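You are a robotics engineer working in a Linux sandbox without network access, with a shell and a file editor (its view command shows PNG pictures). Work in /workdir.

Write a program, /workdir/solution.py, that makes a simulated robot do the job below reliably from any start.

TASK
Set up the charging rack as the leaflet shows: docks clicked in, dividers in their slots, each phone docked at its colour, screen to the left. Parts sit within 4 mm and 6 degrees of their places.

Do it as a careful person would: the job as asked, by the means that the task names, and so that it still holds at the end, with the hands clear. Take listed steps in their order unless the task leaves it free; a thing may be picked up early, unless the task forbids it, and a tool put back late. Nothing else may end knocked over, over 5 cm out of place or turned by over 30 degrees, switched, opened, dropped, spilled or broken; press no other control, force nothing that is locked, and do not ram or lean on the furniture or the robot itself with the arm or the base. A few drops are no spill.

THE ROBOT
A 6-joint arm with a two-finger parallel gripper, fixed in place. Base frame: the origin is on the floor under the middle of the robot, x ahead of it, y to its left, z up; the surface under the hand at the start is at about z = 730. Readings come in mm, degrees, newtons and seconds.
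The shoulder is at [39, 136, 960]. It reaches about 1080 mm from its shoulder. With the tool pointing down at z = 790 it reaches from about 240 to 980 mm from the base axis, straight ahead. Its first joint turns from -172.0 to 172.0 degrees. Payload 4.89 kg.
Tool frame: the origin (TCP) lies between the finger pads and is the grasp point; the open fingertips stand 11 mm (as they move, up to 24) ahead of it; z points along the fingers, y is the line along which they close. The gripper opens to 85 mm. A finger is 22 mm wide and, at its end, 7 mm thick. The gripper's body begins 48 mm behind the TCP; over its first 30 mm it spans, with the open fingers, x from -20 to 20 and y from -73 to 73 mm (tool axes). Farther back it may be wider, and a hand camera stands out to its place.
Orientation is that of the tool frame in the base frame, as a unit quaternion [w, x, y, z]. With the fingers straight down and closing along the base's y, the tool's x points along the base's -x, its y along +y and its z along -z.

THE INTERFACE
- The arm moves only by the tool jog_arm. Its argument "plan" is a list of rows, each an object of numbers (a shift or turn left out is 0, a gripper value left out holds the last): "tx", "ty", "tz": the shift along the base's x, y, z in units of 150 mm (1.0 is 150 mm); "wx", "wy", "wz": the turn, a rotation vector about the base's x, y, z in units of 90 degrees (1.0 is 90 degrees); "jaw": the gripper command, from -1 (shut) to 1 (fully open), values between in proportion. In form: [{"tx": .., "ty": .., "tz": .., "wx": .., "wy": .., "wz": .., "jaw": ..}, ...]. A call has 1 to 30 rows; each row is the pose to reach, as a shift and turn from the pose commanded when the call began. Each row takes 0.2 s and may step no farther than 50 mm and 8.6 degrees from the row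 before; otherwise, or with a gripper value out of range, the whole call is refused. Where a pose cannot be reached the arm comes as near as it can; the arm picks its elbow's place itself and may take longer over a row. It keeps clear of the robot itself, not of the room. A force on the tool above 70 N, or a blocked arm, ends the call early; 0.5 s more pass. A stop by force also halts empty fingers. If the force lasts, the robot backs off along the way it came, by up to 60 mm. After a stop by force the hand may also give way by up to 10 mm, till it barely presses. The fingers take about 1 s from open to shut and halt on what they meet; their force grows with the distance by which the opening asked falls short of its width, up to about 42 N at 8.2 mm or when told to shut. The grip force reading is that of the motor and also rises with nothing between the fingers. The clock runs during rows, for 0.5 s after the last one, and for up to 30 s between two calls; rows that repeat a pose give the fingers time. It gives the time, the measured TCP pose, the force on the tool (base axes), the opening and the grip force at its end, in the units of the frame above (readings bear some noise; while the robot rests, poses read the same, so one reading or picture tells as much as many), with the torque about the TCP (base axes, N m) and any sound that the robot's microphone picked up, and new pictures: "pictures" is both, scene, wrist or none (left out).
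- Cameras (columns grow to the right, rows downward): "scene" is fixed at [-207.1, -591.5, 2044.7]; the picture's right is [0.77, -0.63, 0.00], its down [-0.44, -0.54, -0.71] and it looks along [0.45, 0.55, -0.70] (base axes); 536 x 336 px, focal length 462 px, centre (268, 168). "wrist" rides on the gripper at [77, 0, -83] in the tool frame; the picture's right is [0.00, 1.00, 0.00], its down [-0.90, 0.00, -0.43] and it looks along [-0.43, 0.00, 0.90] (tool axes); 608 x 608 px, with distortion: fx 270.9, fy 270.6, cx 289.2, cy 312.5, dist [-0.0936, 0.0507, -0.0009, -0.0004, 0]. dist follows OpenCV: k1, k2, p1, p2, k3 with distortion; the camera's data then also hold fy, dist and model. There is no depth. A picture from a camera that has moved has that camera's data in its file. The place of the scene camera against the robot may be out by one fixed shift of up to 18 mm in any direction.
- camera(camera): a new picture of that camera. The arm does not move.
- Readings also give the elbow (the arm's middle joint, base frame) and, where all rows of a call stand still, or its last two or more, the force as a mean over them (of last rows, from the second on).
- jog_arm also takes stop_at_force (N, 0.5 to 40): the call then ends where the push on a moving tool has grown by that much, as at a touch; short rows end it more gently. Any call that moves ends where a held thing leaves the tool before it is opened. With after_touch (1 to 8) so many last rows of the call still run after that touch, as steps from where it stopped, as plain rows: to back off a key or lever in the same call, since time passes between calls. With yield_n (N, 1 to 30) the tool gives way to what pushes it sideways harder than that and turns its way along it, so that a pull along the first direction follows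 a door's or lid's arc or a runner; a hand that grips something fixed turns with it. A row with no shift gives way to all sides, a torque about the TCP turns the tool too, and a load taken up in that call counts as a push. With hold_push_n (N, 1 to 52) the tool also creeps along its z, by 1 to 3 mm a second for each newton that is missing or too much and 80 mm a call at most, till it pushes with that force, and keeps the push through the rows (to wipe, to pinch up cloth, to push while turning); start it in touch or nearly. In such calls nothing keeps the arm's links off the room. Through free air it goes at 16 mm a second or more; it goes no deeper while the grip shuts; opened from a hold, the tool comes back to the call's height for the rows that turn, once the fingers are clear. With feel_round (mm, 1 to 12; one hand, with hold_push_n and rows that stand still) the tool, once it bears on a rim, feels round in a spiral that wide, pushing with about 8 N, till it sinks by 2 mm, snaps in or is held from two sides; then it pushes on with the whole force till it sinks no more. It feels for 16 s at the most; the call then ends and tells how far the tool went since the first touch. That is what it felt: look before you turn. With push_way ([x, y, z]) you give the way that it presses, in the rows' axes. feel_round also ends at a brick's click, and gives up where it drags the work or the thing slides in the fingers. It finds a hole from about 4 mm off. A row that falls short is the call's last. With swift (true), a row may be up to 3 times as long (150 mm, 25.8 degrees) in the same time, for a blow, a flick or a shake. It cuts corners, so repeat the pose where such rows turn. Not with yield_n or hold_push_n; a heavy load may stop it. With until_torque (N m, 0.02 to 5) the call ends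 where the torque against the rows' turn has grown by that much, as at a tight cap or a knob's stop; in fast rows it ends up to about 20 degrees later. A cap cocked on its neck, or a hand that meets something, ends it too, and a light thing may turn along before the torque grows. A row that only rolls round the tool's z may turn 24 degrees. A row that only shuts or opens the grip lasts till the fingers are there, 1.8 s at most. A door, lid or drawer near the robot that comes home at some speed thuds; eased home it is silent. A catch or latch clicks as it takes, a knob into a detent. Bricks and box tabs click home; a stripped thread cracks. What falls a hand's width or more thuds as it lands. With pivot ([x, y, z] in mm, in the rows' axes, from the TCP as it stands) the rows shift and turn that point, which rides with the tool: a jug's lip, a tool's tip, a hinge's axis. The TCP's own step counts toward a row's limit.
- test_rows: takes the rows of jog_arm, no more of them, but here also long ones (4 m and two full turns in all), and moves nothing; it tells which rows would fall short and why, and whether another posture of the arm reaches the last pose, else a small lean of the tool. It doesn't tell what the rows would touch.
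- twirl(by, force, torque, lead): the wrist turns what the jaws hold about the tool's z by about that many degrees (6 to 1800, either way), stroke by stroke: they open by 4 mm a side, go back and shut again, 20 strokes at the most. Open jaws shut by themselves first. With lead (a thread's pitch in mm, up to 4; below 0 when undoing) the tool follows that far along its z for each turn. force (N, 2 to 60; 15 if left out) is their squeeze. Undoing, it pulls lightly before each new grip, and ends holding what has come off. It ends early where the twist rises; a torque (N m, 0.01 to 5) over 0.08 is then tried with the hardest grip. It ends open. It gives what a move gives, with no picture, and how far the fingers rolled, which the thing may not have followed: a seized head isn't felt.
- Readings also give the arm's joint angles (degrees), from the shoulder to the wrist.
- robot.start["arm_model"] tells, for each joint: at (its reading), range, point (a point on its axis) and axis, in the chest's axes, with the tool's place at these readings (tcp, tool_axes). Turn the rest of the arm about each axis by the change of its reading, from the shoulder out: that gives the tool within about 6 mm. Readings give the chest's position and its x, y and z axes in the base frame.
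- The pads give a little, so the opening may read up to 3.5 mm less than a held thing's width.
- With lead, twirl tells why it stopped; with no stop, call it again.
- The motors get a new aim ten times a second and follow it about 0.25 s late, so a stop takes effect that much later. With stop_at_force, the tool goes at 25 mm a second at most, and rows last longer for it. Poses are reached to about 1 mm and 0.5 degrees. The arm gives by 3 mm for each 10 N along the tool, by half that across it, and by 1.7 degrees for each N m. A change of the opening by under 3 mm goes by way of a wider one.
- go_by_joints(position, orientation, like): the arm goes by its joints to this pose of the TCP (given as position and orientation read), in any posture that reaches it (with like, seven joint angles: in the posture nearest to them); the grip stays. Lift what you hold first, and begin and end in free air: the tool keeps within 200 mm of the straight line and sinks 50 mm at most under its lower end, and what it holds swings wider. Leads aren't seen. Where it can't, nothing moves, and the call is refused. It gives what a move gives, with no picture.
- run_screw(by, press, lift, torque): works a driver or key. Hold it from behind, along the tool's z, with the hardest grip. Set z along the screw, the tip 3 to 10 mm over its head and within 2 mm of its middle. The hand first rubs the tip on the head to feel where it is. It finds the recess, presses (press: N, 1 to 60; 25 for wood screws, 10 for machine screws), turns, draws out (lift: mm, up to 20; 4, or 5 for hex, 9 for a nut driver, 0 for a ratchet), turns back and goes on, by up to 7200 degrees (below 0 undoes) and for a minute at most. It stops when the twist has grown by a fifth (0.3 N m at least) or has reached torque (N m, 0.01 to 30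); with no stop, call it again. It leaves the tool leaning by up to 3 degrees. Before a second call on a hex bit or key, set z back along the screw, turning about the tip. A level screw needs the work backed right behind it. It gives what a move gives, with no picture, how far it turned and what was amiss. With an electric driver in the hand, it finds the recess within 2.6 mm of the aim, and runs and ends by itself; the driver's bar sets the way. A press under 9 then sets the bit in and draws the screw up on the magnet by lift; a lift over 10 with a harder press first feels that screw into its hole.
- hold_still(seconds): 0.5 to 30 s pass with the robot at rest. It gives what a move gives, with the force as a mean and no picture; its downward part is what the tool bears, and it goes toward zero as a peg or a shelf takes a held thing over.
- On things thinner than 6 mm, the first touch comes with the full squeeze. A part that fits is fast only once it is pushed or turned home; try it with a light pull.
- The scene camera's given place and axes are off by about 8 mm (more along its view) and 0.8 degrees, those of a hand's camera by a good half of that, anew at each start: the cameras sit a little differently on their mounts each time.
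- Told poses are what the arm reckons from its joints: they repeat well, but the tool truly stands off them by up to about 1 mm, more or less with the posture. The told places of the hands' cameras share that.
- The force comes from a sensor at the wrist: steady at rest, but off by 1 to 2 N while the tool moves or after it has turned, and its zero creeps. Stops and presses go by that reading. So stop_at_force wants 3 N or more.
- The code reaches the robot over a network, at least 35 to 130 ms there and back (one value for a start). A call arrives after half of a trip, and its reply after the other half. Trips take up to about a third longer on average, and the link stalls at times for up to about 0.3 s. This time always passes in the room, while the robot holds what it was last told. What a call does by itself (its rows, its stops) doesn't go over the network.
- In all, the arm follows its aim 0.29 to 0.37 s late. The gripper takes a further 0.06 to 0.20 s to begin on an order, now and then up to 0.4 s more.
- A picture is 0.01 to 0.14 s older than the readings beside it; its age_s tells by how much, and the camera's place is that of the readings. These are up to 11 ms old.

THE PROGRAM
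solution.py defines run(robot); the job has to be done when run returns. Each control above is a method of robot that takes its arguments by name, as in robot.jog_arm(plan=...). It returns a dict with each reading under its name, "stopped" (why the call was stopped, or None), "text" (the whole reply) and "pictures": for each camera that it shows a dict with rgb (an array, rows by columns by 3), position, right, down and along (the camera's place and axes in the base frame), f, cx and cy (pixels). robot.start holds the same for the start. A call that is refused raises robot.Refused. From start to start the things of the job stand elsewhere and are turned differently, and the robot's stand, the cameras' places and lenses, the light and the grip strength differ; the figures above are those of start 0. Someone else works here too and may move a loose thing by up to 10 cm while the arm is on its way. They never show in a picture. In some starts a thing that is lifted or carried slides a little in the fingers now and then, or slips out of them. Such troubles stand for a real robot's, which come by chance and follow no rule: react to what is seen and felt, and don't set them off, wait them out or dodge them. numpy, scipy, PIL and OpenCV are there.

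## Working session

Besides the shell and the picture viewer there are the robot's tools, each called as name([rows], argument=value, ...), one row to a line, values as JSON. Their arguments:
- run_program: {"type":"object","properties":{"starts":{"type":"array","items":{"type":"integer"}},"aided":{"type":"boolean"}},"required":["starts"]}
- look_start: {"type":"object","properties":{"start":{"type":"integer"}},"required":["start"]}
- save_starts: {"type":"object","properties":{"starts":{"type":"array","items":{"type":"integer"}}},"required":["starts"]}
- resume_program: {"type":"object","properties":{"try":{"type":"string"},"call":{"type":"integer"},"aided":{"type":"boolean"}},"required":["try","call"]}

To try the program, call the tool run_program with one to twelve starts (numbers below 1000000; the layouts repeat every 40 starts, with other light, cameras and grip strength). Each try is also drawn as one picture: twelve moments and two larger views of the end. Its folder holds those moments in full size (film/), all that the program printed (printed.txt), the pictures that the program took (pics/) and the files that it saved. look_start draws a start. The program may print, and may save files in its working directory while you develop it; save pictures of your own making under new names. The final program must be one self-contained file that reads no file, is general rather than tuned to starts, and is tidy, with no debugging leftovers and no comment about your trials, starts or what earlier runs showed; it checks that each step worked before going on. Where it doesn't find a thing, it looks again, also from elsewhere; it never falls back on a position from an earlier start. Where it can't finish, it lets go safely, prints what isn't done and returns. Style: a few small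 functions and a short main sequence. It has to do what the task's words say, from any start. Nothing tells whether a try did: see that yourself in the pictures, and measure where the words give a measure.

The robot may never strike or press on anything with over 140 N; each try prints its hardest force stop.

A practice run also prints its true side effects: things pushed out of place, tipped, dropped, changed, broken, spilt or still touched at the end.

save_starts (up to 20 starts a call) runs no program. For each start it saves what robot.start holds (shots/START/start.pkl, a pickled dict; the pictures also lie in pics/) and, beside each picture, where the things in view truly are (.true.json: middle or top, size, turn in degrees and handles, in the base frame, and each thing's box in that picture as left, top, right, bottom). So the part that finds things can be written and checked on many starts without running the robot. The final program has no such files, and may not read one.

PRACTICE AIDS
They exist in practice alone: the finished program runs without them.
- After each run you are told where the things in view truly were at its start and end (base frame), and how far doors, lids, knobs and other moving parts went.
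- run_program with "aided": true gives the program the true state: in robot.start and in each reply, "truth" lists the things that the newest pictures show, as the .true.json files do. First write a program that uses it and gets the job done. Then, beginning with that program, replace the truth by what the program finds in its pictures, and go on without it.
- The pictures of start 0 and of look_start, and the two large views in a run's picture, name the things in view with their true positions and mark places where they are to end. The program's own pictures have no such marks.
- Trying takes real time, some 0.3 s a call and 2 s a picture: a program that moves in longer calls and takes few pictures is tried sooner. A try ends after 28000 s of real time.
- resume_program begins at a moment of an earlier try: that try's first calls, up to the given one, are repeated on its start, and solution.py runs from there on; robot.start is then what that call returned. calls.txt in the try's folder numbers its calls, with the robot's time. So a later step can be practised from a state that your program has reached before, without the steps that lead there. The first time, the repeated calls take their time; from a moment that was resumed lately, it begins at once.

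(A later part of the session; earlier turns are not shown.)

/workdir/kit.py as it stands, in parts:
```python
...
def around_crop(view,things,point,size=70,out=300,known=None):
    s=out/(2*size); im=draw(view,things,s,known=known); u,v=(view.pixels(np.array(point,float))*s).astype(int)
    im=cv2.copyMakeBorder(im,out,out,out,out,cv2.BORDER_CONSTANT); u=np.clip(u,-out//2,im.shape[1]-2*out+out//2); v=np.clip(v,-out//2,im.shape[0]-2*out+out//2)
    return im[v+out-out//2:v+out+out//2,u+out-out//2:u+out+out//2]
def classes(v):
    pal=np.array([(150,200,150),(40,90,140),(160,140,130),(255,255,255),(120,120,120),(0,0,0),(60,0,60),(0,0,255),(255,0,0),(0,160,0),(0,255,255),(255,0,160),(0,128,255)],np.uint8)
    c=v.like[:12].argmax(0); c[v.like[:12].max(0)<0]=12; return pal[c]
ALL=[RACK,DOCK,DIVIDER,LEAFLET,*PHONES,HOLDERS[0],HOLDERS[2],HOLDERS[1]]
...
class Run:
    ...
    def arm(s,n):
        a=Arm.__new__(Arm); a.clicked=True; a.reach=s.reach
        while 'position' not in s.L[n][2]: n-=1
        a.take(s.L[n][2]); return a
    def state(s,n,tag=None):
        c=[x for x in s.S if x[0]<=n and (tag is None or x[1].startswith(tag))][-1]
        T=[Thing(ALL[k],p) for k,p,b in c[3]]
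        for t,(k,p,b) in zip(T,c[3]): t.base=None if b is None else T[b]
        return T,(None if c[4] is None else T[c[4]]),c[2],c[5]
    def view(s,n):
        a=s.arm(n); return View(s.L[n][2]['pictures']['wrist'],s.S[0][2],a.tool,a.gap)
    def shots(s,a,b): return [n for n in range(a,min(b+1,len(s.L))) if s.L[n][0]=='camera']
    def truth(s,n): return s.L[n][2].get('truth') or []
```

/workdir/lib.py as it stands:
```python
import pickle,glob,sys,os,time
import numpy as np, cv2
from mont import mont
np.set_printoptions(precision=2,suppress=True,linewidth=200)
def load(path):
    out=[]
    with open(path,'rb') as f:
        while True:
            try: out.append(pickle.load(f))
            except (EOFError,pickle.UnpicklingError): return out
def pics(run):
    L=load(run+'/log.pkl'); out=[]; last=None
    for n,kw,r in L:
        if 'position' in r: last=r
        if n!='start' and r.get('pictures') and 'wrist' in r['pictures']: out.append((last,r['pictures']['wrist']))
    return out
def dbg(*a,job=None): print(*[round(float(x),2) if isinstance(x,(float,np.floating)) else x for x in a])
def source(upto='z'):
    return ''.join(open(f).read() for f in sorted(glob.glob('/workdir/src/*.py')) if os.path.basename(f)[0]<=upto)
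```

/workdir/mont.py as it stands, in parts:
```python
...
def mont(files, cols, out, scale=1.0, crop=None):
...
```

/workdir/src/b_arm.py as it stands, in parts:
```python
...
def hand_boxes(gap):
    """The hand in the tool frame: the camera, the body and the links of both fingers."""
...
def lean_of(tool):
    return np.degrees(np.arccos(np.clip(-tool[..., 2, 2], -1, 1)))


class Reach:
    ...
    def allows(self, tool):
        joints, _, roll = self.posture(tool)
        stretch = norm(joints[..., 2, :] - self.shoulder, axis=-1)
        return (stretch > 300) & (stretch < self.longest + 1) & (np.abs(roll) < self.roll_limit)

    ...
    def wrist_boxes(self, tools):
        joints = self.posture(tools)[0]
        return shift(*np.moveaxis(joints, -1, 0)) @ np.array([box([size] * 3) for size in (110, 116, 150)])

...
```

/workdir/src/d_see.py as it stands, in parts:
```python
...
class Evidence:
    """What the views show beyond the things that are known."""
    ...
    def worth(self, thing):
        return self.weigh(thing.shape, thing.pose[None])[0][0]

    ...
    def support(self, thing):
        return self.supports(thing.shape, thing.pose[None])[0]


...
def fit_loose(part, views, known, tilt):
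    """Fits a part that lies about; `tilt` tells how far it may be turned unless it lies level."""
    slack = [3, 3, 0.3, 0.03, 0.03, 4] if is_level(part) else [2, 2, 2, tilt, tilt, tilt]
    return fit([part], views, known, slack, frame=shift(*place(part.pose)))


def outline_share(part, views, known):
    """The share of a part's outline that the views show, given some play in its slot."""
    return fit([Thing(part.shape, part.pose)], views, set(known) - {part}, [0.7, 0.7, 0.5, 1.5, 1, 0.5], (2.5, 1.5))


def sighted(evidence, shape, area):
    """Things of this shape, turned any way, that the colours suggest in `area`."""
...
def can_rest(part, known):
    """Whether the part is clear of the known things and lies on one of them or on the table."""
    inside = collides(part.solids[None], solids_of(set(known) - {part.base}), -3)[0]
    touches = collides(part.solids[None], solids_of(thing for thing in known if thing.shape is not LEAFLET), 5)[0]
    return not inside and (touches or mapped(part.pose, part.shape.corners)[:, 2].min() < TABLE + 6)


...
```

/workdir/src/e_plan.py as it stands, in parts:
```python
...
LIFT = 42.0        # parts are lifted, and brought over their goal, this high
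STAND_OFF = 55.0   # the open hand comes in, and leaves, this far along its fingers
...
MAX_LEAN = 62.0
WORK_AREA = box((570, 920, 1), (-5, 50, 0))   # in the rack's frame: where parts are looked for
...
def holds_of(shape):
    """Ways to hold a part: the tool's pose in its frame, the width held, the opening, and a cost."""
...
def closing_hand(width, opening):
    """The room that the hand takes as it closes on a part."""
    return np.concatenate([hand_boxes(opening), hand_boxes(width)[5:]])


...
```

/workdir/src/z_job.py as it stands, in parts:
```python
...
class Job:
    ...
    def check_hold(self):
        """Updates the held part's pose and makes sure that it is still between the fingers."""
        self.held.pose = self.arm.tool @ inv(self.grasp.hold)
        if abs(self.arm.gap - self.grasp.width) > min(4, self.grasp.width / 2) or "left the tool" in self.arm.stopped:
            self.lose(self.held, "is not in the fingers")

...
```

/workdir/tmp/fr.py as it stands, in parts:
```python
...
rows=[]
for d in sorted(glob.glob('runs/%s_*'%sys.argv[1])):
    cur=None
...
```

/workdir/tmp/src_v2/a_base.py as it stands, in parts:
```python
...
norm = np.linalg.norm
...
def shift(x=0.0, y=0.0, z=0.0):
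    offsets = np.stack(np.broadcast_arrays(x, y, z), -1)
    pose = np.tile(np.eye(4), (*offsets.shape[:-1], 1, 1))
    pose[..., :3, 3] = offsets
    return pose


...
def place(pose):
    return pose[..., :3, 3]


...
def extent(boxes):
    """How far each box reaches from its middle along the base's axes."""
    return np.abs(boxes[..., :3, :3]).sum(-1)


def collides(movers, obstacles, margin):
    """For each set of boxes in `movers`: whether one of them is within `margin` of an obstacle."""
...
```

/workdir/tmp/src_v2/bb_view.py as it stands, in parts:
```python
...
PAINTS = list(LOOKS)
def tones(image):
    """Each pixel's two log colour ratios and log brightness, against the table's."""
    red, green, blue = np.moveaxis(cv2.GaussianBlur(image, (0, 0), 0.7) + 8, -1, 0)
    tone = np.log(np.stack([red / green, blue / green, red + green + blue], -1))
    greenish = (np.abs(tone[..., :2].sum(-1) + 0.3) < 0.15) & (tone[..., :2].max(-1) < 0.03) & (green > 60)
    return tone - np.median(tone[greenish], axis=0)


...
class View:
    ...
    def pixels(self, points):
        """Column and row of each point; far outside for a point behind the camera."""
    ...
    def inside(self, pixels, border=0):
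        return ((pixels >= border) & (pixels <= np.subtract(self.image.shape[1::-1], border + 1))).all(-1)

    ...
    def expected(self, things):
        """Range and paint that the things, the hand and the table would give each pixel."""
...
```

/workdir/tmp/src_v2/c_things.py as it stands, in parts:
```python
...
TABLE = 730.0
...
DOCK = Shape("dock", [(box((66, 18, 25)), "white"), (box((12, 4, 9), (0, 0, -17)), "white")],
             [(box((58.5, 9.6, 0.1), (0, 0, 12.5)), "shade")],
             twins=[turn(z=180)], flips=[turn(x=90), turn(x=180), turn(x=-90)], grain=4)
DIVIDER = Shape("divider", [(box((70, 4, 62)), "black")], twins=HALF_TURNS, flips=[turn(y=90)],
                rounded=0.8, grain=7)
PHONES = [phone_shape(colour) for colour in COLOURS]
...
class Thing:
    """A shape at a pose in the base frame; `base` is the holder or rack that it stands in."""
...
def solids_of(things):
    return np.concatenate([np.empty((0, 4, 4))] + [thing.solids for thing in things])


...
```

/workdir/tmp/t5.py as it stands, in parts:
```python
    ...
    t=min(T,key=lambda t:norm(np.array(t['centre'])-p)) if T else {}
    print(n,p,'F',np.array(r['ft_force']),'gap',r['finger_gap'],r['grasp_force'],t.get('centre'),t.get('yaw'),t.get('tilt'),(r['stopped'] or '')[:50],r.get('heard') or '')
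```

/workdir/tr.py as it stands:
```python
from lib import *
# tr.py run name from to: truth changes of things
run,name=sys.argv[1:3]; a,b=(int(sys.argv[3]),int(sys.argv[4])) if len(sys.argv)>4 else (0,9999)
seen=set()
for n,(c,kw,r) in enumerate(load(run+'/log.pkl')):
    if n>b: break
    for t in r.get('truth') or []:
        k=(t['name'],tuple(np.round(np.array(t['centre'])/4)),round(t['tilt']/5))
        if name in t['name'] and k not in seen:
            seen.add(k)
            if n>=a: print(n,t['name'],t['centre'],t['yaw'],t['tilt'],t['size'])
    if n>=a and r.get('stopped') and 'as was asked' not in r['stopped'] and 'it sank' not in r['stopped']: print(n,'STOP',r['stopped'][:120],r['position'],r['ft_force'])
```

View /workdir/tmp/m.png

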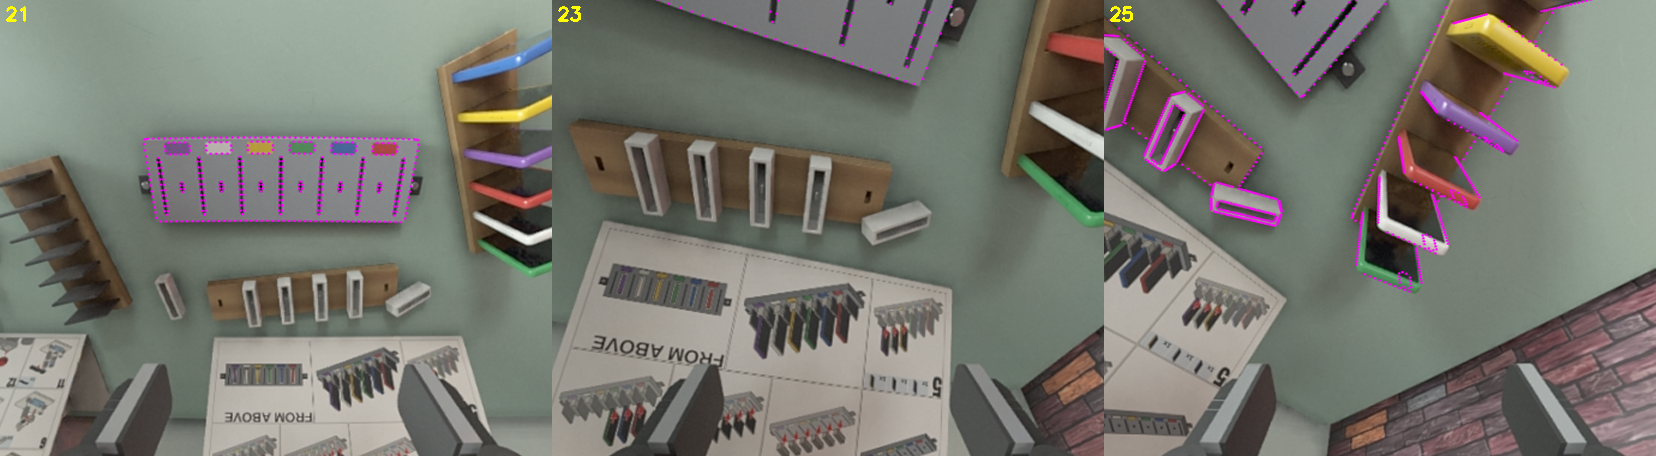

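```bash
cd /workdir && cat > tmp/p4.py <<'E'
import os; os.environ['UPTO']='z'
from kit import *
np.set_printoptions(precision=1,suppress=True,linewidth=200)
R=Run(sys.argv[1]); T=R.state(int(sys.argv[2]))[0]
for part in [t for t in T if t.base is None and t.shape in (DOCK,DIVIDER,*PHONES)]:
    print(part.shape.name,place(part.pose),part.pose[:3,:3].T.round(2).tolist())
    others=[t for t in T if t is not part]; holds,w,o,c=holds_of(part.shape); P=part.pose@holds
    for ww in np.unique(w):
        k=np.nonzero((w==ww)&(lean_of(P)<MAX_LEAN)&(o==o[w==ww].min()))[0]; n0=len(k)
        a=R.reach.allows(P[k]); k=k[a]; n1=len(k); k=k[R.reach.allows(P[k]@shift(z=-STAND_OFF))] if len(k) else k;  n2=len(k); k=k[R.reach.allows(shift(z=LIFT)@P[k])] if len(k) else k
        msg=''
        if len(k):
            k=k[::len(k)//800+1]
            M=np.concatenate([P[k][:,None]@closing_hand(ww,o[k[0]]),R.reach.wrist_boxes(P[k])],1)
            low=(place(M)-extent(M))[...,2].min(1)<TABLE
            msg={t.shape.name+str(i):int(collides(M,t.solids,.5).sum()) for i,t in enumerate(others)}; msg={a:b for a,b in msg.items() if b}|{'table':int(low.sum()),'of':len(k),'free':int((~low&~collides(M,solids_of(others),.5)).sum())}
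        print('  width',ww,n0,'reach',n1,n2,msg)
E
./py tmp/p4.py 015_start271 218; ./py tmp/p4.py 015_start206 276;  grep -v "review \|candidate\|INJECT\|felt\|holder\|stock\|followed\|before" runs/015_start206/debug.txt | cut -c1-150 | grep -B4 -A1 "TROUBLE" | head -40
```

```text
dock [839.8 612.9 753.2] [[0.32, -0.86, 0.39], [0.94, 0.34, -0.01], [-0.12, 0.37, 0.92]]
  width 18.0 4170 reach 0 0 
  width 34.0 0 reach 0 0 
  width 66.0 4170 reach 663 661 {'rack0': 437, 'phone holder1': 190, 'blue phone2': 613, 'yellow phone3': 595, 'purple phone4': 250, 'red phone5': 58, 'dock holder16': 21, 'dock17': 377, 'dock18': 377, 'dock19': 377, 'dock24': 348, 'table': 466, 'of': 661, 'free': 42}
dock [847.  714.  737.6] [[-0.75, 0.67, -0.01], [0.07, 0.09, 0.99], [0.66, 0.74, -0.11]]
  width 18.0 0 reach 0 0 
  width 34.0 4150 reach 0 0 
  width 66.0 4298 reach 486 486 {'rack0': 280, 'phone holder1': 162, 'yellow phone3': 478, 'purple phone4': 292, 'red phone5': 238, 'green phone7': 486, 'dock holder16': 168, 'dock17': 400, 'dock18': 400, 'dock19': 400, 'dock23': 400, 'table': 341, 'of': 486, 'free': 0}
dock [958.9 255.6 770.3] [[-0.48, -0.03, -0.88], [0.12, 0.99, -0.1], [0.87, -0.15, -0.47]]
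  width 18.0 4346 reach 1709 1651 {'rack0': 32, 'divider holder8': 29, 'divider10': 9, 'divider11': 87, 'divider12': 93, 'divider13': 27, 'leaflet20': 551, 'dock24': 47, 'table': 15, 'of': 551, 'free': 0}
  width 34.0 3494 reach 0 0 
  width 66.0 1040 reach 1040 1040 {'rack0': 456, 'divider holder8': 520, 'divider10': 177, 'divider11': 520, 'divider12': 520, 'divider13': 450, 'divider14': 434, 'divider15': 324, 'leaflet20': 520, 'dock24': 86, 'table': 346, 'of': 520, 'free': 0}
[25 t=51.7 cpu=39] loose dock [2642. 2389. 2388. 2209. 1978. 1867.]
[25 t=51.7 cpu=39] survey
[25 t=51.7 cpu=46] grasp dock [863.16 626.12 738.9 ] False 66.0 82.0 [ 0.   15.96 -9.94] [53.11 25.   -0.  ] [-0. 25. -0.]
[27 t=85.0 cpu=47] at pick dock [863.16 626.12 738.9   35.39 106.08 106.08] 0.0 -0.98
[27 t=85.0 cpu=47] TROUBLE the dock has moved
[45 t=123.7 cpu=83] loose dock [6373. 6310. 5984. 5722. 5499. 4739.]
--
[96 t=293.7 cpu=101] grasp dock [830.01 356.57 759.4 ] True 18.0 34.0 [-0.    0.   14.91] [-2.78 -0.    0.04] [ 0.15 -0.04  0.05]
[98 t=300.3 cpu=102] at pick dock [829.95 356.74 759.31   0.03   0.    -2.86] 0.91 0.98
[101 t=306.7 cpu=102] gripped 18.0 [-0.25 -0.   -0.48  0.    0.11  0.  ]
[105 t=315.0 cpu=102] EMULATED DROP dock 0.78 [704.3 353.3 818.2]
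[107 t=319.7 cpu=102] TROUBLE the dock is not in the fingers
[125 t=357.5 cpu=162] loose dock [330. 307. 283. 100.]
[125 t=357.5 cpu=162] reviewed
[125 t=357.5 cpu=171] grasp dock [929.89  14.32 747.57] False 66.0 82.0 [ 0.   19.36 -9.55] [ -9.15   9.54 -12.21] [-0. 20. -0.]
[127 t=391.0 cpu=171] at pick dock [931.66  11.24 747.61  72.82  75.18  47.43] 0.29 0.66
[127 t=391.0 cpu=171] TROUBLE the dock has moved
[143 t=429.1 cpu=231] loose dock [100]
--
[194 t=724.2 cpu=564] lowered 5.0 [ 0.03  0.6  -6.9  -0.05 -0.17 -0.04] False
[195 t=726.5 cpu=564] lowered 8.0 [ 0.55  0.24 -6.8   0.18  0.06 -0.04] False
[199 t=736.3 cpu=564] pressed 10 -7.32 False
[200 t=738.0 cpu=564] pressed 20 -7.82 False
[201 t=739.3 cpu=564] TROUBLE the dock does not go home
[219 t=776.6 cpu=589] loose dock [9752. 9207. 8171. 7869. 7438. 7270.]
--
[227 t=827.5 cpu=635] lowered 5.0 [-0.47  0.11  1.6   0.03 -0.03 -0.11] False
[229 t=832.8 cpu=635] lowered 5.0 [-0.3   0.16  9.64 -0.08 -0.14 -0.14] False
[231 t=845.2 cpu=635] lowered 8.0 [ 0.06  0.01 -1.59 -0.31  0.12 -0.66] True
[235 t=856.4 cpu=635] pressed 10 -0.42 True
[236 t=857.7 cpu=643] TROUBLE no dock can be grasped
[246 t=884.1 cpu=653] reviewed
[246 t=884.1 cpu=660] TROUBLE no dock can be grasped
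[256 t=916.8 cpu=670] reviewed
[256 t=916.8 cpu=678] TROUBLE no dock can be grasped
[266 t=950.4 cpu=688] reviewed
[266 t=950.4 cpu=697] TROUBLE no dock can be grasped
[276 t=985.5 cpu=707] reviewed
```

```bash
cd /workdir && cat > tmp/fd.py <<'E'
from kit import *
import re
np.set_printoptions(precision=1,suppress=True,linewidth=200)
for d in sys.argv[1:]:
    R=Run(d); want=False
    for l in open(R.dir+'/debug.txt'):
        m=re.match(r'\[(\d+) [^\]]*\] (.*)',l)
        if not m: continue
        n=int(m[1])
        if m[2].startswith('grasp'): w=m[2].split(']')[1].split(); want='divider' in m[2] and float(w[1])>10; width=float(w[1])
        if m[2].startswith('gripped') and want:
            a=R.arm(n); pads=a.tool@hand_boxes(width)[5:7]; low=(place(pads)-extent(pads))[:,2]-TABLE
            r=R.L[n][2]; t=min([t for t in R.truth(n-1) if 'divider' in t['name']],key=lambda t:norm(t['centre']-place(a.tool)))
            nxt=[R.L[k][2] for k in range(n+1,n+4)]
            print(d[-3:],n,'w',width,'lean %.0f'%lean_of(a.tool),'low',low,'gap',r['finger_gap'],'Fz',R.L[n-1][2]['ft_force'][2],r['ft_force'][2],'z',t['centre'][2],t['tilt'],'then',[x.get('finger_gap') for x in nxt],[(x.get('stopped') or '')[18:45] for x in nxt[:2]])
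E
./py tmp/fd.py 014_start242 015_start242 015_start263 015_start179 015_start265
```

```text
242 321 w 70.0 lean 45 low [0.5 0.4] gap 70.0 Fz 0.1 1.4 z 732.0 90 then [70.0, 70.0, 70.0] ['', '']
242 233 w 70.0 lean 1 low [1.1 0.8] gap 70.0 Fz -1.0 -0.6 z 732.0 90 then [70.0, 70.0, 70.0] ['', '']
242 243 w 70.0 lean 30 low [2.4 2.5] gap 59.8 Fz -0.5 -0.2 z 732.0 90 then [84.7, 84.7, 84.7] ['', '']
242 268 w 70.0 lean 30 low [2.3 2.2] gap 59.8 Fz 0.1 4.8 z 732.0 90 then [85.0, 85.0, 85.0] ['', '']
242 293 w 70.0 lean 30 low [2.2 2.2] gap 59.8 Fz -1.0 2.2 z 732.0 90 then [85.0, 85.0, 85.0] ['', '']
242 318 w 70.0 lean 30 low [0.8 0.7] gap 69.6 Fz -1.4 -0.8 z 732.0 90 then [69.6, 69.6, 69.6] ['', '']
263 269 w 70.0 lean 0 low [1.4 1.1] gap 70.0 Fz 0.2 0.5 z 732.0 90 then [70.0, 70.0, 70.0] ['', '']
263 279 w 70.0 lean 30 low [2.2 2.2] gap 58.1 Fz 0.0 -0.3 z 732.0 90 then [84.7, 84.7, 84.7] ['', '']
263 304 w 70.0 lean 30 low [2.  1.9] gap 59.5 Fz 0.4 5.5 z 732.0 90 then [85.3, 85.3, 85.3] ['', '']
263 329 w 70.0 lean 1 low [1.2 0.5] gap 70.0 Fz 0.0 0.2 z 732.0 90 then [70.0, 70.0, 70.0] ['', '']
263 339 w 70.0 lean 30 low [2.2 2.2] gap 59.8 Fz -0.2 0.3 z 732.0 90 then [85.3, 85.3, 85.3] ['', '']
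263 364 w 70.0 lean 30 low [4.5 5.3] gap 61.2 Fz -0.3 10.8 z 732.0 90 then [85.3, 85.3, 85.3] ['', '']
263 389 w 70.0 lean 30 low [1.9 2.1] gap 60.5 Fz 0.2 0.7 z 732.0 90 then [85.3, 85.3, 85.3] ['', '']
263 414 w 70.0 lean 30 low [2.2 2.3] gap 59.2 Fz 0.2 0.5 z 732.0 90 then [85.3, 85.3, 85.3] ['', '']
263 439 w 70.0 lean 1 low [5.4 3.7] gap 62.9 Fz -0.6 8.7 z 732.0 90 then [85.3, 85.3, 85.3] ['', '']
```

```bash
cd /workdir && cat > tmp/sl.py <<'E'
from kit import *
import re
np.set_printoptions(precision=0,suppress=True,linewidth=200)
for d in sorted(sum([glob.glob('runs/%s_*'%a) for a in sys.argv[1:]],[])):
    R=Run(d); lines=[re.match(r'\[(\d+) [^\]]*\] (.*)',l) for l in open(d+'/debug.txt')]; lines=[(int(m[1]),m[2]) for m in lines if m]
    for n,(c,kw,r) in enumerate(R.L):
        if 'left the tool' in (r.get('stopped') or '') and not any(abs(k-n)<3 and 'EMUL' in t for k,t in lines):
            g=[(k,t) for k,t in lines if k<=n and t.startswith('gripped')][-1]; gr=[t for k,t in lines if k<=n and t.startswith('grasp')][-1]
            print(d[5:],n,'gripped at',g[0],'dt %.1f'%(r['time']-R.L[g[0]][2]['time']),np.array(R.L[g[0]][2]['position']),'->',np.array(r['position']),'F',R.L[g[0]][2]['grasp_force'],re.sub(' +',' ',gr)[6:125])
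E
./py tmp/sl.py 012 014 015; for s in 179 201 251; do grep "EMUL" runs/015_start$s/debug.txt | cut -c1-90; done;  grep "candidate\|loose\|grasp \|TROUBLE" runs/015_start201/debug.txt | tail -12 | cut -c1-120
```

```text
012_start179 57 gripped at 56 dt 2.6 [524. 269. 752.] -> [524. 269. 790.] F 18.6 dock [531.63 269.08 739. ] True 66.0 82.0 [ -0. -11.78 9.3 ] [ 0. 30. 0.] [-89.61 -59.87 0.26]
012_start179 92 gripped at 90 dt 5.0 [522. 269. 752.] -> [523. 278. 797.] F 19.2 dock [532.29 269.65 739. ] True 66.0 82.0 [ 0. 11.78 9.3 ] [ 0. 30. 0.] [-89.61 -59.87 0.26]
014_start206 243 gripped at 242 dt 2.4 [752.  35. 799.] -> [752.  35. 833.] F 23.5 divider [751.36 33.95 765.15] True 4.0 20.0 [ 0. -0. 33.38] [-98.23 0. -0.04] [ 0.13 -0.06 0.06]
015_start179 78 gripped at 76 dt 9.5 [884. 102. 755.] -> [556. 266. 798.] F 17.8 dock [887.43 95.14 738.95] False 34.0 42.0 [ 2.5 15.38 -4.5 ] [54.84 -0. -0. ] [-90. 0. -0.]
015_start242 243 gripped at 243 dt 0.0 [479. 295. 752.] -> [479. 295. 752.] F 0.1 divider [500.61 269.85 732. ] True 70.0 85.0 [ 0. 18.6 -31.74] [-45. 30. -0.] [-89.84 -60.03 -0.03]
015_start263 155 gripped at 153 dt 6.6 [550. 386. 749.] -> [574. 339. 801.] F 27.5 dock [550.36 370.82 739. ] True 66.0 82.0 [ 0. 10.67 12.74] [ 90. -55. -0.] [-89.94 34.94 -0.05]
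015_start263 279 gripped at 279 dt 0.0 [520. 372. 752.] -> [520. 372. 752.] F 0.0 divider [550.48 370.57 732. ] True 70.0 85.0 [ 0. 18.6 31.74] [-0. 30. 0.] [-89.98 -60.06 -0.05]
015_start263 339 gripped at 339 dt 0.0 [518. 372. 752.] -> [518. 372. 752.] F 0.0 divider [550.24 370.61 732. ] True 70.0 85.0 [ 0. 18.6 31.74] [-0. 30. 0.] [-89.98 -60.06 -0.05]
015_start263 389 gripped at 389 dt 0.0 [477. 330. 752.] -> [477. 330. 752.] F 0.3 divider [509. 331.26 731.8 ] True 70.0 85.0 [ 0. 18.6 -31.74] [ 2.69 30. 0. ] [-89.98 -60.06 -0.05]
015_start263 414 gripped at 414 dt 0.0 [481. 326. 752.] -> [481. 326. 752.] F 0.1 divider [513.34 328.77 731.75] True 70.0 85.0 [ 0. 18.6 31.74] [ 6.01 30. 0. ] [-89.98 -60.06 -0.05]
[34 t=98.1 cpu=42] EMULATED DROP dock 0.32 [830.9 426.  812.9]
[218 t=623.1 cpu=142] EMULATED DROP divider 0.05 [756.9  41.1 853.3]
[51 t=139.2 cpu=45] EMULATED DROP dock 0.0 [700.8 289.7 816.7]
[258 t=672.1 cpu=100] EMULATED DROP divider 0.0 [500.4 -87.5 842.6]
[68 t=195.4 cpu=62] EMULATED DROP dock 0.57 [699.3 382.2 856.6]
[202 t=573.5 cpu=115] EMULATED DROP divider 0.81 [700.9 383.1 881.1]
[629 t=2244.7 cpu=1038] candidate [500.35 -87.28 766.23] 0.0 0.51 431.25
[629 t=2244.7 cpu=1045] loose divider [100]
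[637 t=2269.0 cpu=1047] candidate [500.35 -87.28 766.23] 0.0 0.51 431.25
[637 t=2269.0 cpu=1056] loose divider [100]
[645 t=2294.9 cpu=1059] candidate [500.35 -87.28 766.23] 0.0 0.51 431.25
[645 t=2294.9 cpu=1070] candidate [894.36 362.76 772.66] 0.06 0.82 899.28
[645 t=2294.9 cpu=1071] loose divider [100]
[651 t=2320.7 cpu=1087] loose divider [100]
[659 t=2353.5 cpu=1102] candidate [883.35 363.2  773.03] 0.08 0.85 896.95
[659 t=2353.5 cpu=1107] loose divider [100]
[667 t=2387.7 cpu=1110] candidate [469.3  -95.01 766.18] 0.0 0.51 1503.71
[667 t=2387.7 cpu=1129] loose divider [100]
```

```bash
cd /workdir && cat > tmp/dv.py <<'E'
from kit import *
# dv.py run:n:name ... crops round the true place of the stray part in the views before call n
ims=[]
for arg in sys.argv[1:]:
    d,n,x,y,z=arg.split(':'); R=Run(d); n=int(n); p=np.array([x,y,z],float); T=R.state(n)[0]
    c=[]
    for k in R.shots(n-17,n):
        v=R.view(k)
        if v.inside(v.pixels(p),40): c.append((norm(v.eye-p),k,v))
    for _,k,v in sorted(c,key=lambda x:x[0])[:5]:
        v.image=np.clip(255*(v.image/255)**0.6,0,255); im=around_crop(v,[],p,85,300).copy(); cv2.putText(im,d[-3:]+' %d'%k,(5,20),0,0.6,(0,255,255),2); ims.append(im)
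    while len(ims)%5: ims.append(np.zeros_like(ims[0]))
    print(d,[(t['centre'],t['yaw'],t['tilt']) for t in R.truth(n) if norm(t['centre']-p)<25])
mont(ims,5,'tmp/m.png')
E
for s in 179 201 251 206; do echo $s $(grep "loose" runs/015_start$s/debug.txt | awk '{print $1 $5 $6}' | tr '\n' ' ' | cut -c1-330); done; ./py tr.py runs/015_start179 divider 215 240; ./py tr.py runs/015_start206 dock 100 200 | head
```

```text
179 [25dock[2153. [25dock[2783. [54dock[8945. [98dock[5875. [238divider[100] [246divider[100] [254divider[100] [262divider[100] [270divider[100] [278divider[100] [372divider[390. [407divider[100] [415divider[100] [423divider[100] [431divider[100] [439divider[100] [447divider[100] [457divider[100] [465divider[100] [473divider[100] [4
201 [25dock[2826. [25bluephone [71dock[11769. [276divider[100] [284divider[100] [292divider[100] [298divider[100] [306divider[100] [314divider[100] [341divider[100] [349divider[100] [357divider[100] [363divider[100] [371divider[100] [379divider[100] [389divider[100] [397divider[100] [405divider[100] [411divider[100] [419divider[100]
251 [25dock[3981. [25dock[2926. [25greenphone [25whitephone [88dock[7891. [222divider[100] [230divider[100] [238divider[100] [246divider[100]
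206 [25dock[2642. [45dock[6373. [125dock[330. [143dock[100] [152dock[100] [160dock[100] [168dock[100] [176dock[100] [184dock[100] [219dock[9752. [219dock[293.
215 black divider [756.0, 14.0, 808.0] 0.0 0 [4.0, 70.0, 62.0]
216 black divider [756.0, 41.0, 819.0] 0.0 0 [4.0, 70.0, 62.0]
217 black divider [756.0, 31.0, 775.0] 0.0 19 [4.0, 70.0, 62.0]
```

```bash
cd /workdir && ./py tmp/dv.py 015_start179:238:756:31:775 015_start201:276:542:-51:766 015_start251:222:752:361:745 015_start206:125:740:353:745 015_start179:407:712:120:779
```

```text
015_start179 [([756.0, 31.0, 775.0], 0.0, 19)]
015_start201 []
015_start251 [([752.0, 361.0, 745.0], 1.0, 95)]
015_start206 []
015_start179 [([712.0, 120.0, 779.0], 90.0, 18)]
```

View /workdir/tmp/m.png

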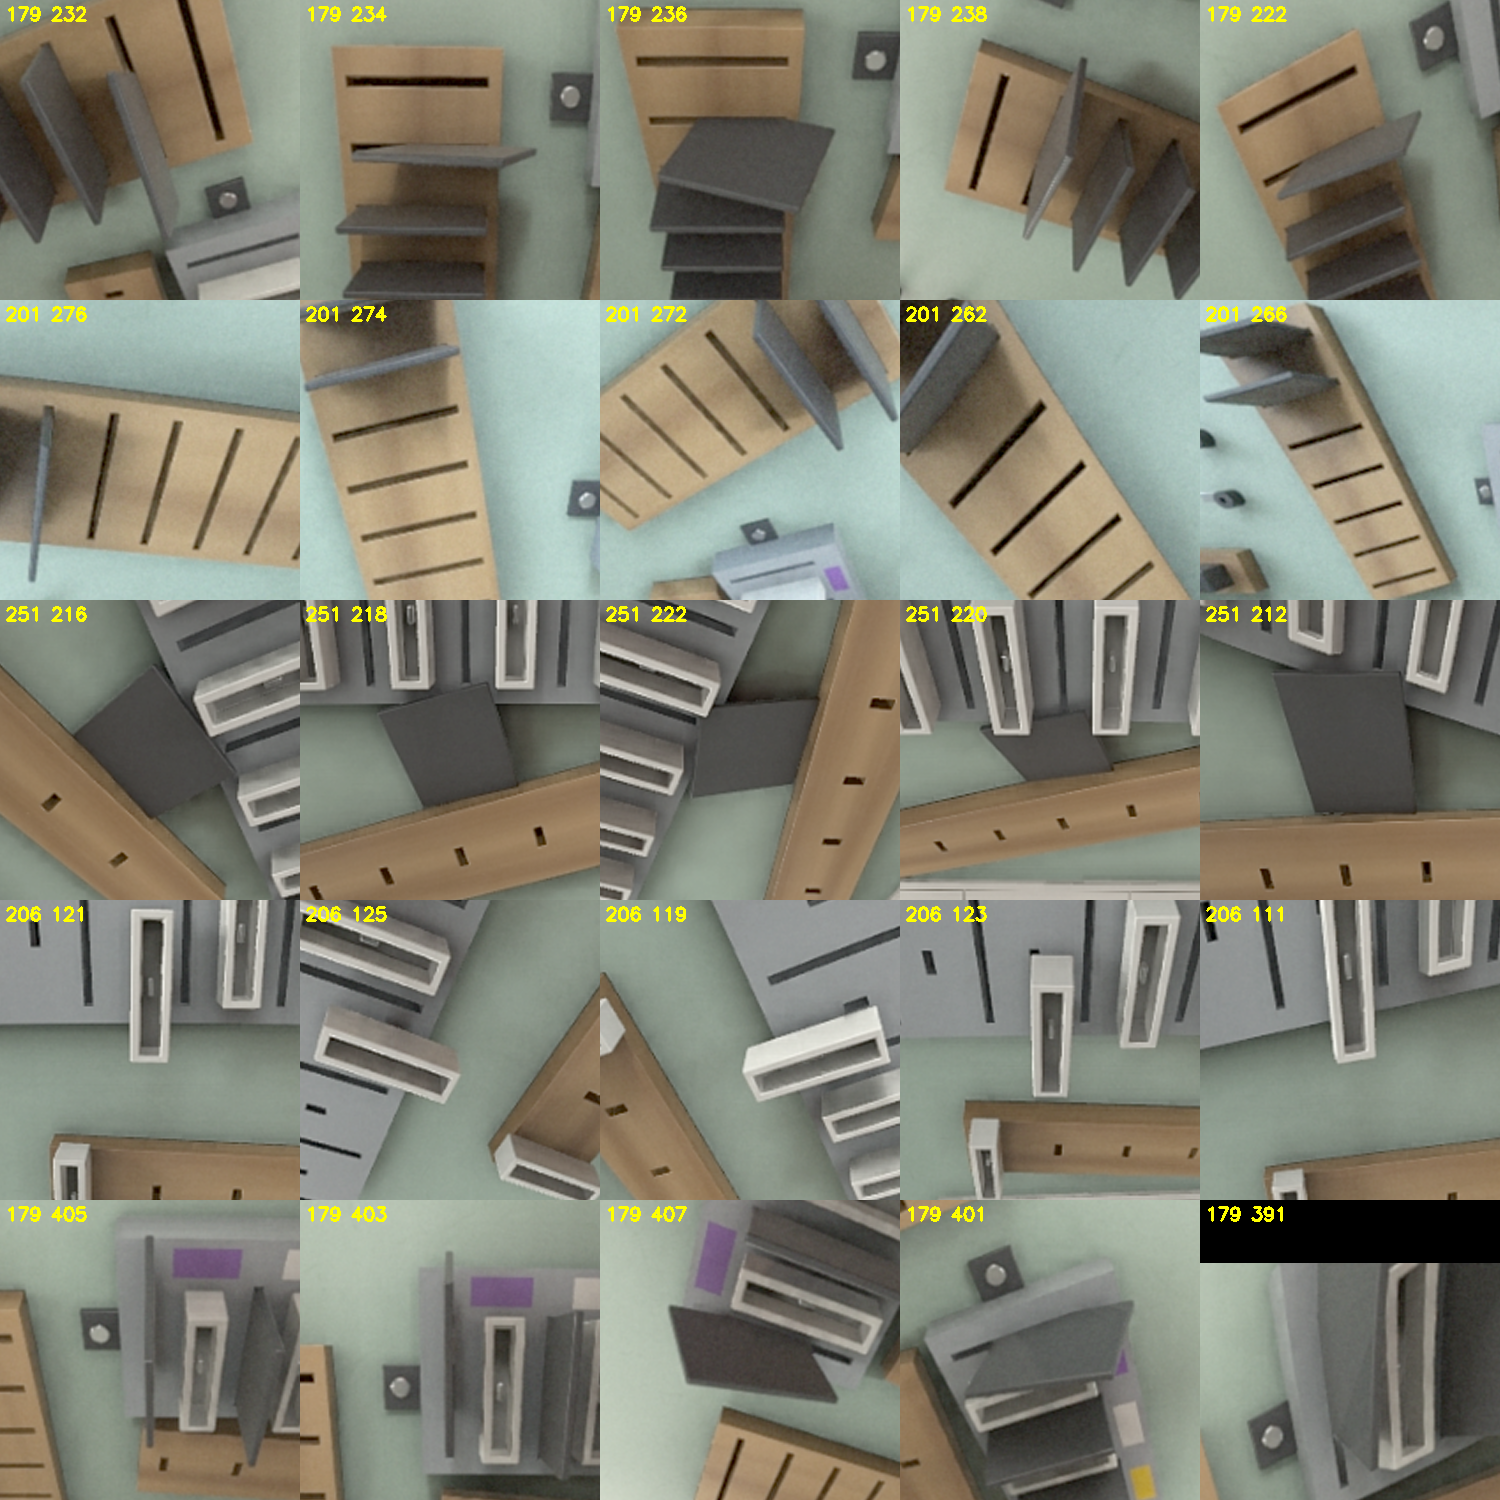

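```bash
cd /workdir && cat > tmp/l4.py <<'E'
import os; os.environ['UPTO']='z'
from kit import *
import kit
kit.dbg=lambda *a,**k:None
np.set_printoptions(precision=0,suppress=True,linewidth=200)
for arg in sys.argv[1:]:
    d,n,name,x,y,z=arg.split(':'); R=Run(d); n=int(n); p=np.array([x,y,z],float)
    T=[t for t in R.state(n+70,'reviewed')[0] if t.base is not None or t.shape not in (DOCK,DIVIDER,*PHONES) or norm(place(t.pose)-p)>60 and False] if 0 else None
    m=[x[0] for x in R.S if x[1]=='reviewed' and x[0]>=n][0]; T=R.state(m,'reviewed')[0]
    shape=[s for s in ALL if s.name.startswith(name)][0]
    views=[R.view(k) for k in R.shots(n-17,n)]; E=Evidence(views,T); area=T[0].pose@WORK_AREA
    seeds=E.seeds(shape,TABLE+np.array([4,15,30,50,75]),area,12); print(arg,len(views),'seed dist',norm((seeds-p)[:,:2],axis=1))
    for part in sighted(E,shape,area):
        if norm(place(part.pose)-p)<50:
            s0=E.support(part); ok=can_rest(part,T); sh=fit_loose(part,views,T,6)
            print('  ',place(part.pose),'lean %.0f'%np.degrees(np.arccos(part.pose[2,2])),'supp %.2f'%s0,ok,'share %.2f'%sh,'%.2f %.0f'%(E.support(part),E.worth(part)),can_rest(part,T))
E
(./py tmp/l4.py 015_start179:238:divider:756:31:775 015_start179:407:divider:712:120:779 > tmp/o1 &  ./py tmp/l4.py 015_start206:125:dock:715:353:772 > tmp/o2; wait; cat tmp/o1 tmp/o2); grep "followed\|at pick divider" runs/015_start201/debug.txt | cut -c1-110 | sed -n 4,24p; ./py tr.py runs/015_start201 divider 0 345 | grep -v "58[01]\.0, [0-9][0-9]" | awk '$6<770' | tail -5
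```

```text
015_start179:238:divider:756:31:775 9 seed dist [ 68.  11. 127. 762. 353. 174. 186. 250. 309. 416. 263. 417.]
   [757.  30. 775.] lean 18 supp 0.91 False share 0.75 0.91 6522 False
015_start179:407:divider:712:120:779 9 seed dist [ 32. 158. 684.  86. 319. 262. 108. 327. 263. 287. 331. 381.]
   [715. 119. 772.] lean 177 supp 0.82 False share 0.46 0.86 5535 False
015_start206:125:dock:715:353:772 9 seed dist [ 14. 165. 445. 198. 267. 547. 393. 373. 408. 620. 401. 561.]
   [705. 353. 770.] lean 158 supp 0.86 False share 0.56 0.86 8508 False
[166 t=424.2 cpu=88] at pick divider [656.31 -49.13 764.65  -0.01  -0.03 103.95] 0.76 0.92
[183 t=473.4 cpu=90] at pick divider [625.36 -56.84 764.22  -0.02  -0.04 104.04] 0.81 0.92
[200 t=520.7 cpu=93] at pick divider [594.12 -64.74 764.44  -0.03  -0.05 104.02] 0.78 0.93
[217 t=567.3 cpu=95] at pick divider [563.16 -72.29 764.69  -0.04  -0.06 104.03] 0.81 0.93
[234 t=613.3 cpu=97] at pick divider [531.81 -79.85 765.18  -0.05  -0.08 104.05] 0.83 0.93
[251 t=659.4 cpu=99] at pick divider [500.57 -87.49 765.83  -0.06  -0.08 104.06] 0.86 0.92
[270 t=693.9 cpu=105] followed [0. 0. 0. 0. 0. 0.]
[270 t=693.9 cpu=107] followed [-0.98 -1.02 -0.02  0.01 -0.02 -0.1 ]
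[270 t=693.9 cpu=109] followed [-0.25  0.38  0.01 -0.   -0.    0.06]
[316 t=948.4 cpu=280] at pick divider [469.3  -95.01 766.18  -0.03  -0.09 103.99] 0.9 0.9
0 black divider [594.0, -64.0, 766.0] 14.0 0 [4.0, 70.0, 62.0]
0 black divider [625.0, -56.0, 766.0] 14.0 0 [4.0, 70.0, 62.0]
0 black divider [656.0, -49.0, 766.0] 14.0 0 [4.0, 70.0, 62.0]
255 black divider [469.0, -95.0, 766.0] 14.0 0 [4.0, 70.0, 62.0]
321 black divider [542.0, -51.0, 766.0] 7.0 0 [4.0, 70.0, 62.0]
```

```bash
cd /workdir && awk -F'[[ ]' '$2>=262 && $2<=345' runs/015_start201/debug.txt | grep -v "review .*phone\|candidate \[8\|INJECT" | cut -c1-120 | head -44; ./py - <<'E'
from kit import *
R=Run('015_start201')
for n in (255,258,262,276,298,315,316,318,319,320,321,322): print(n,R.L[n][0],R.L[n][2].get('position'),R.L[n][2].get('finger_gap'),[(t['centre'],t['yaw'],t['tilt']) for t in R.truth(n) if 'divider' in t['name'] and t['centre'][1]<60],(R.L[n][2].get('stopped') or '')[:60])
E
```

```text
[270 t=693.9 cpu=105] followed [0. 0. 0. 0. 0. 0.]
[270 t=693.9 cpu=107] followed [-0.98 -1.02 -0.02  0.01 -0.02 -0.1 ]
[270 t=693.9 cpu=109] followed [-0.25  0.38  0.01 -0.   -0.    0.06]
[276 t=714.0 cpu=116] review divider [470.71 -95.81 765.78] 0.7
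[276 t=714.0 cpu=116] review divider [580.64 169.16 769.69] 0.85
[276 t=714.0 cpu=117] review divider [580.49 219.16 769.58] 0.83
[276 t=714.0 cpu=117] review divider [580.34 269.16 769.47] 0.74
[276 t=714.0 cpu=118] review divider [580.19 319.16 769.35] 0.79
[276 t=714.0 cpu=118] review divider [580.04 369.16 769.24] 0.58
[276 t=714.0 cpu=136] loose divider [100]
[284 t=757.8 cpu=157] loose divider [100]
[292 t=792.6 cpu=179] loose divider [100]
[298 t=825.0 cpu=217] loose divider [100]
[306 t=873.0 cpu=245] loose divider [100]
[314 t=916.5 cpu=279] loose divider [100]
[314 t=916.5 cpu=279] reviewed
[314 t=916.5 cpu=279] grasp divider [470.71 -95.81 765.78] True 4.0 20.0 [ 0.   -0.   34.38] [-76.04  -0.03   0.08] [ 0.
[316 t=948.4 cpu=280] before pick divider [470.71 -95.81 765.78  -0.03  -0.09 103.96]
[316 t=948.4 cpu=280] at pick divider [469.3  -95.01 766.18  -0.03  -0.09 103.99] 0.9 0.9
[319 t=954.2 cpu=280] gripped 4.0 [-0.6   0.    0.07  0.    0.15 -0.  ]
[322 t=965.5 cpu=281] lowered 5.0 [-0.2   0.67  1.48 -0.13  0.11  0.17] True
[324 t=971.3 cpu=281] lowered 5.0 [ 0.25  0.1  11.8  -0.24 -0.23  0.06] True
[325 t=976.5 cpu=281] felt 3.0 [-1.25 -1.28 -1.2 ] stopped in row 2: it sank and bears again, or is held from two sides;
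[326 t=978.6 cpu=281] lowered 8.0 [-0.1  -0.1  -1.2  -0.24 -0.23  0.06] True
[330 t=987.5 cpu=281] pressed 10 -0.92 True
[331 t=988.7 cpu=281] TROUBLE a divider is not to be seen
[341 t=1005.1 cpu=287] review divider [580.79 119.16 769.8 ] 0.78
[341 t=1005.1 cpu=287] review divider [580.64 169.16 769.69] 0.82
[341 t=1005.1 cpu=287] review divider [580.49 219.16 769.58] 0.82
[341 t=1005.1 cpu=288] review divider [580.34 269.16 769.47] 0.78
[341 t=1005.1 cpu=288] review divider [580.19 319.16 769.35] 0.81
[341 t=1005.1 cpu=289] review divider [580.04 369.16 769.24] 0.6
[341 t=1005.1 cpu=290] candidate [500.35 -87.28 766.23] 0.0 0.5 419.91
[341 t=1005.1 cpu=298] loose divider [100]
255 jog_arm [500.4, -87.5, 842.6] 4.0 [([469.0, -95.0, 766.0], 14.0, 0), ([500.0, -87.0, 808.0], 14.0, 0)] 
258 jog_arm [500.4, -87.5, 842.6] 0.0 [([469.0, -95.0, 766.0], 14.0, 0), ([499.0, -87.0, 766.0], 14.0, 2)] 
262 camera None None [([469.0, -95.0, 766.0], 14.0, 0), ([499.0, -87.0, 766.0], 14.0, 2)] 
276 camera None None [([469.0, -95.0, 766.0], 14.0, 0), ([499.0, -87.0, 766.0], 14.0, 2)] 
298 camera None None [([469.0, -95.0, 766.0], 14.0, 0), ([499.0, -87.0, 766.0], 14.0, 2)] 
315 jog_arm [471.2, -95.5, 855.4] 19.6 [([469.0, -95.0, 766.0], 14.0, 0), ([499.0, -87.0, 766.0], 14.0, 2)] 
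316 camera None None [([469.0, -95.0, 766.0], 14.0, 0), ([499.0, -87.0, 766.0], 14.0, 2)] 
318 jog_arm [469.5, -95.6, 800.5] 19.6 [([469.0, -95.0, 766.0], 14.0, 0), ([499.0, -87.0, 766.0], 14.0, 2)] 
319 jog_arm [469.5, -95.6, 800.5] 4.0 [([469.0, -95.0, 766.0], 14.0, 0), ([499.0, -87.0, 766.0], 14.0, 2)] 
320 jog_arm [469.2, -95.4, 843.1] 4.0 [([469.0, -94.0, 808.0], 14.0, 0), ([500.0, -87.0, 766.0], 14.0, 0)] 
321 jog_arm [581.3, 112.6, 845.5] 4.0 [([542.0, -51.0, 766.0], 7.0, 0)] 
322 jog_arm [581.5, 111.5, 817.6] 4.0 [([542.0, -51.0, 766.0], 7.0, 0)] stopped in row 19: the force on the tool changed by as much 
```

```bash
cd /workdir && cat > tmp/l5.py <<'E'
import os; os.environ['UPTO']='z'
from kit import *
np.set_printoptions(precision=2,suppress=True,linewidth=200)
R=Run('015_start201'); T=R.state(314,'reviewed')[0]; H=[t for t in T if t.shape.name=='divider holder'][0]
views=[R.view(k) for k in R.shots(259,276)]; E=Evidence(views,T)
for s in H.shape.places[-3:]:
    p=Thing(DIVIDER,H.pose@s,H); print(place(p.pose),E.support(p),E.worth(p),can_rest(p,T),outline_share(p,views,T))
    print([round(Evidence([v],T).support(p),2) for v in views])
v=views[6]; t=tones(v.image)
for v in views:
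    u=v.pixels(np.array([500,-87,780.])).astype(int)
    if v.inside(u): print(tones(v.image)[u[1],u[0]],v.image[u[1],u[0]],PAINTS[v.like[:,u[1],u[0]].argmax()])
E
./py tmp/l5.py
```

```text
[594.93 -64.93 765.96] -0.9711532393100528 -6096.514733748835 True 0.03271028037383177
[np.float64(-0.91), np.float64(-0.76), np.float64(-0.66), np.float64(0.0), np.float64(0.0), np.float64(-0.94), np.float64(-0.97), np.float64(-0.95)]
[625.99 -57.21 766.  ] -0.9588554313514184 -6425.051256791986 True 0.024896265560165973
[np.float64(-0.94), np.float64(-0.77), np.float64(-0.73), np.float64(0.0), np.float64(0.0), np.float64(-0.92), np.float64(-0.97), np.float64(-0.93)]
[657.04 -49.49 766.04] -0.9242687855941504 -6061.497067046632 True 0.03292181069958848
[np.float64(-0.83), np.float64(-0.76), np.float64(-0.78), np.float64(0.0), np.float64(0.0), np.float64(-0.89), np.float64(-0.9), np.float64(-0.96)]
[ 0.26 -0.03 -1.23] [39. 36. 33.] glass
[ 0.17 -0.05 -1.07] [48. 51. 44.] shade
[ 0.12  0.1  -0.98] [46. 52. 55.] black
[ 0.14  0.12 -0.93] [57. 64. 69.] black
[ 0.11  0.08 -0.89] [57. 65. 67.] shade
```

```bash
cd /workdir && sed -i 's/places\[-3:\]/places[:2]/; s/print(\[round(Evidence(\[v\],T).support(p),2) for v in views\])/print(np.array([Evidence([v],T).support(p) for v in views]))/' tmp/l5.py && ./py tmp/l5.py | head -4; ./py - <<'E'
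from kit import *
R=Run('015_start201')
for n,tag in ((251,'at pick'),(314,'reviewed')):
    print([(t.shape.name,place(t.pose).round().tolist(),t.base and t.base.shape.name) for t in R.state(n,tag)[0] if t.pose[1,3]<0])
E
```

```text
[470.71 -95.81 765.78] 0.008742910917303899 4.932447728895909 False 0.6666666666666666
[ 0.    0.    0.    0.    0.    0.03  0.   -0.  ]
[501.77 -88.09 765.82] 0.2611241492361461 935.8255419679097 True 0.4827586206896552
[ 0.68  0.    0.6   0.    0.    0.39 -0.09 -0.29]
[('divider holder', [563.0, -72.0, 748.0], None), ('divider', [470.0, -95.0, 766.0], 'divider holder'), ('divider', [501.0, -87.0, 766.0], 'divider holder'), ('leaflet', [821.0, -305.0, 730.0], None)]
[('divider holder', [564.0, -73.0, 748.0], None), ('divider', [471.0, -96.0, 766.0], 'divider holder'), ('leaflet', [821.0, -305.0, 730.0], None)]
```

```bash
cd /workdir && cat > tmp/cs.py <<'E'
from kit import *
np.set_printoptions(precision=2,suppress=True,linewidth=200)
acc={}
for d in sorted(glob.glob('runs/014_*'))+['runs/015_start263','runs/015_start271','runs/015_start179']:
    R=Run(d); marks=[x[0] for x in R.S if x[1]=='reviewed'][:2]
    for m in [25]+marks:
        T=R.state(m,'survey' if m==25 else 'reviewed')[0]
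        for k in R.shots(m-9,m):
            v=R.view(k); dep,p=v.expected(T); t=tones(v.image)
            for name in ('black','white','grey','wood','table'):
                mask=cv2.erode(((p==PAINTS.index(name))&(np.isfinite(dep) if name!='table' else ~np.isfinite(dep))).astype(np.uint8),np.ones((5,5)))>0
                if name=='white': mask&=cv2.erode((v.expected([x for x in T if x.shape is DOCK])[1]==PAINTS.index(name)).astype(np.uint8),np.ones((3,3)))>0
                x=t[mask]
                if len(x): acc.setdefault(name,[]).append(x[np.random.default_rng(0).integers(len(x),size=min(len(x),1500))])
    del R
pickle.dump({k:np.concatenate(v) for k,v in acc.items()},open('tmp/cs.pkl','wb'))
for k,v in acc.items():
    x=np.concatenate(v); print(k,len(x)); print(np.percentile(x,[2,10,25,50,75,90,98],axis=0).T)
E
./py tmp/cs.py; ./py - <<'E'
from kit import *
R=Run('015_start201'); ims=[]
for k in R.shots(259,276)[-3:]:
    v=R.view(k); p=np.array([500,-87,770.]); u=v.pixels(p).astype(int); s=np.s_[u[1]-70:u[1]+70,u[0]-70:u[0]+70]
    ims+= [cv2.resize(np.clip(v.image[s][...,::-1]*1.5,0,255).astype(np.uint8),(270,270)),cv2.resize(classes(v)[s],(270,270),interpolation=0)]
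mont(ims,6,'tmp/m.png')
E
```

```text
black 145452
[[ 0.04  0.08  0.11  0.15  0.2   0.26  0.32]
 [-0.1  -0.03  0.03  0.07  0.1   0.13  0.16]
 [-1.97 -1.63 -1.4  -1.15 -0.93 -0.71 -0.38]]
white 173034
[[ 0.1   0.12  0.13  0.15  0.17  0.23  0.32]
 [-0.03  0.02  0.04  0.06  0.07  0.08  0.09]
 [-0.96 -0.6  -0.32  0.05  0.28  0.45  0.59]]
grey 200864
[[ 0.07  0.09  0.1   0.11  0.12  0.13  0.15]
 [ 0.07  0.1   0.11  0.12  0.13  0.14  0.15]
 [-1.23 -0.72 -0.43 -0.19 -0.02  0.09  0.21]]
wood 202500
[[ 0.28  0.34  0.37  0.4   0.42  0.44  0.51]
 [-0.36 -0.31 -0.28 -0.26 -0.23 -0.18 -0.09]
 [-1.61 -1.25 -0.92 -0.59 -0.36 -0.2  -0.07]]
table 202500
[[-0.04 -0.02 -0.01  0.    0.02  0.14  0.5 ]
 [-0.05 -0.02 -0.01  0.    0.01  0.06  0.17]
 [-1.08 -0.56 -0.24 -0.03  0.09  0.2   0.36]]
```

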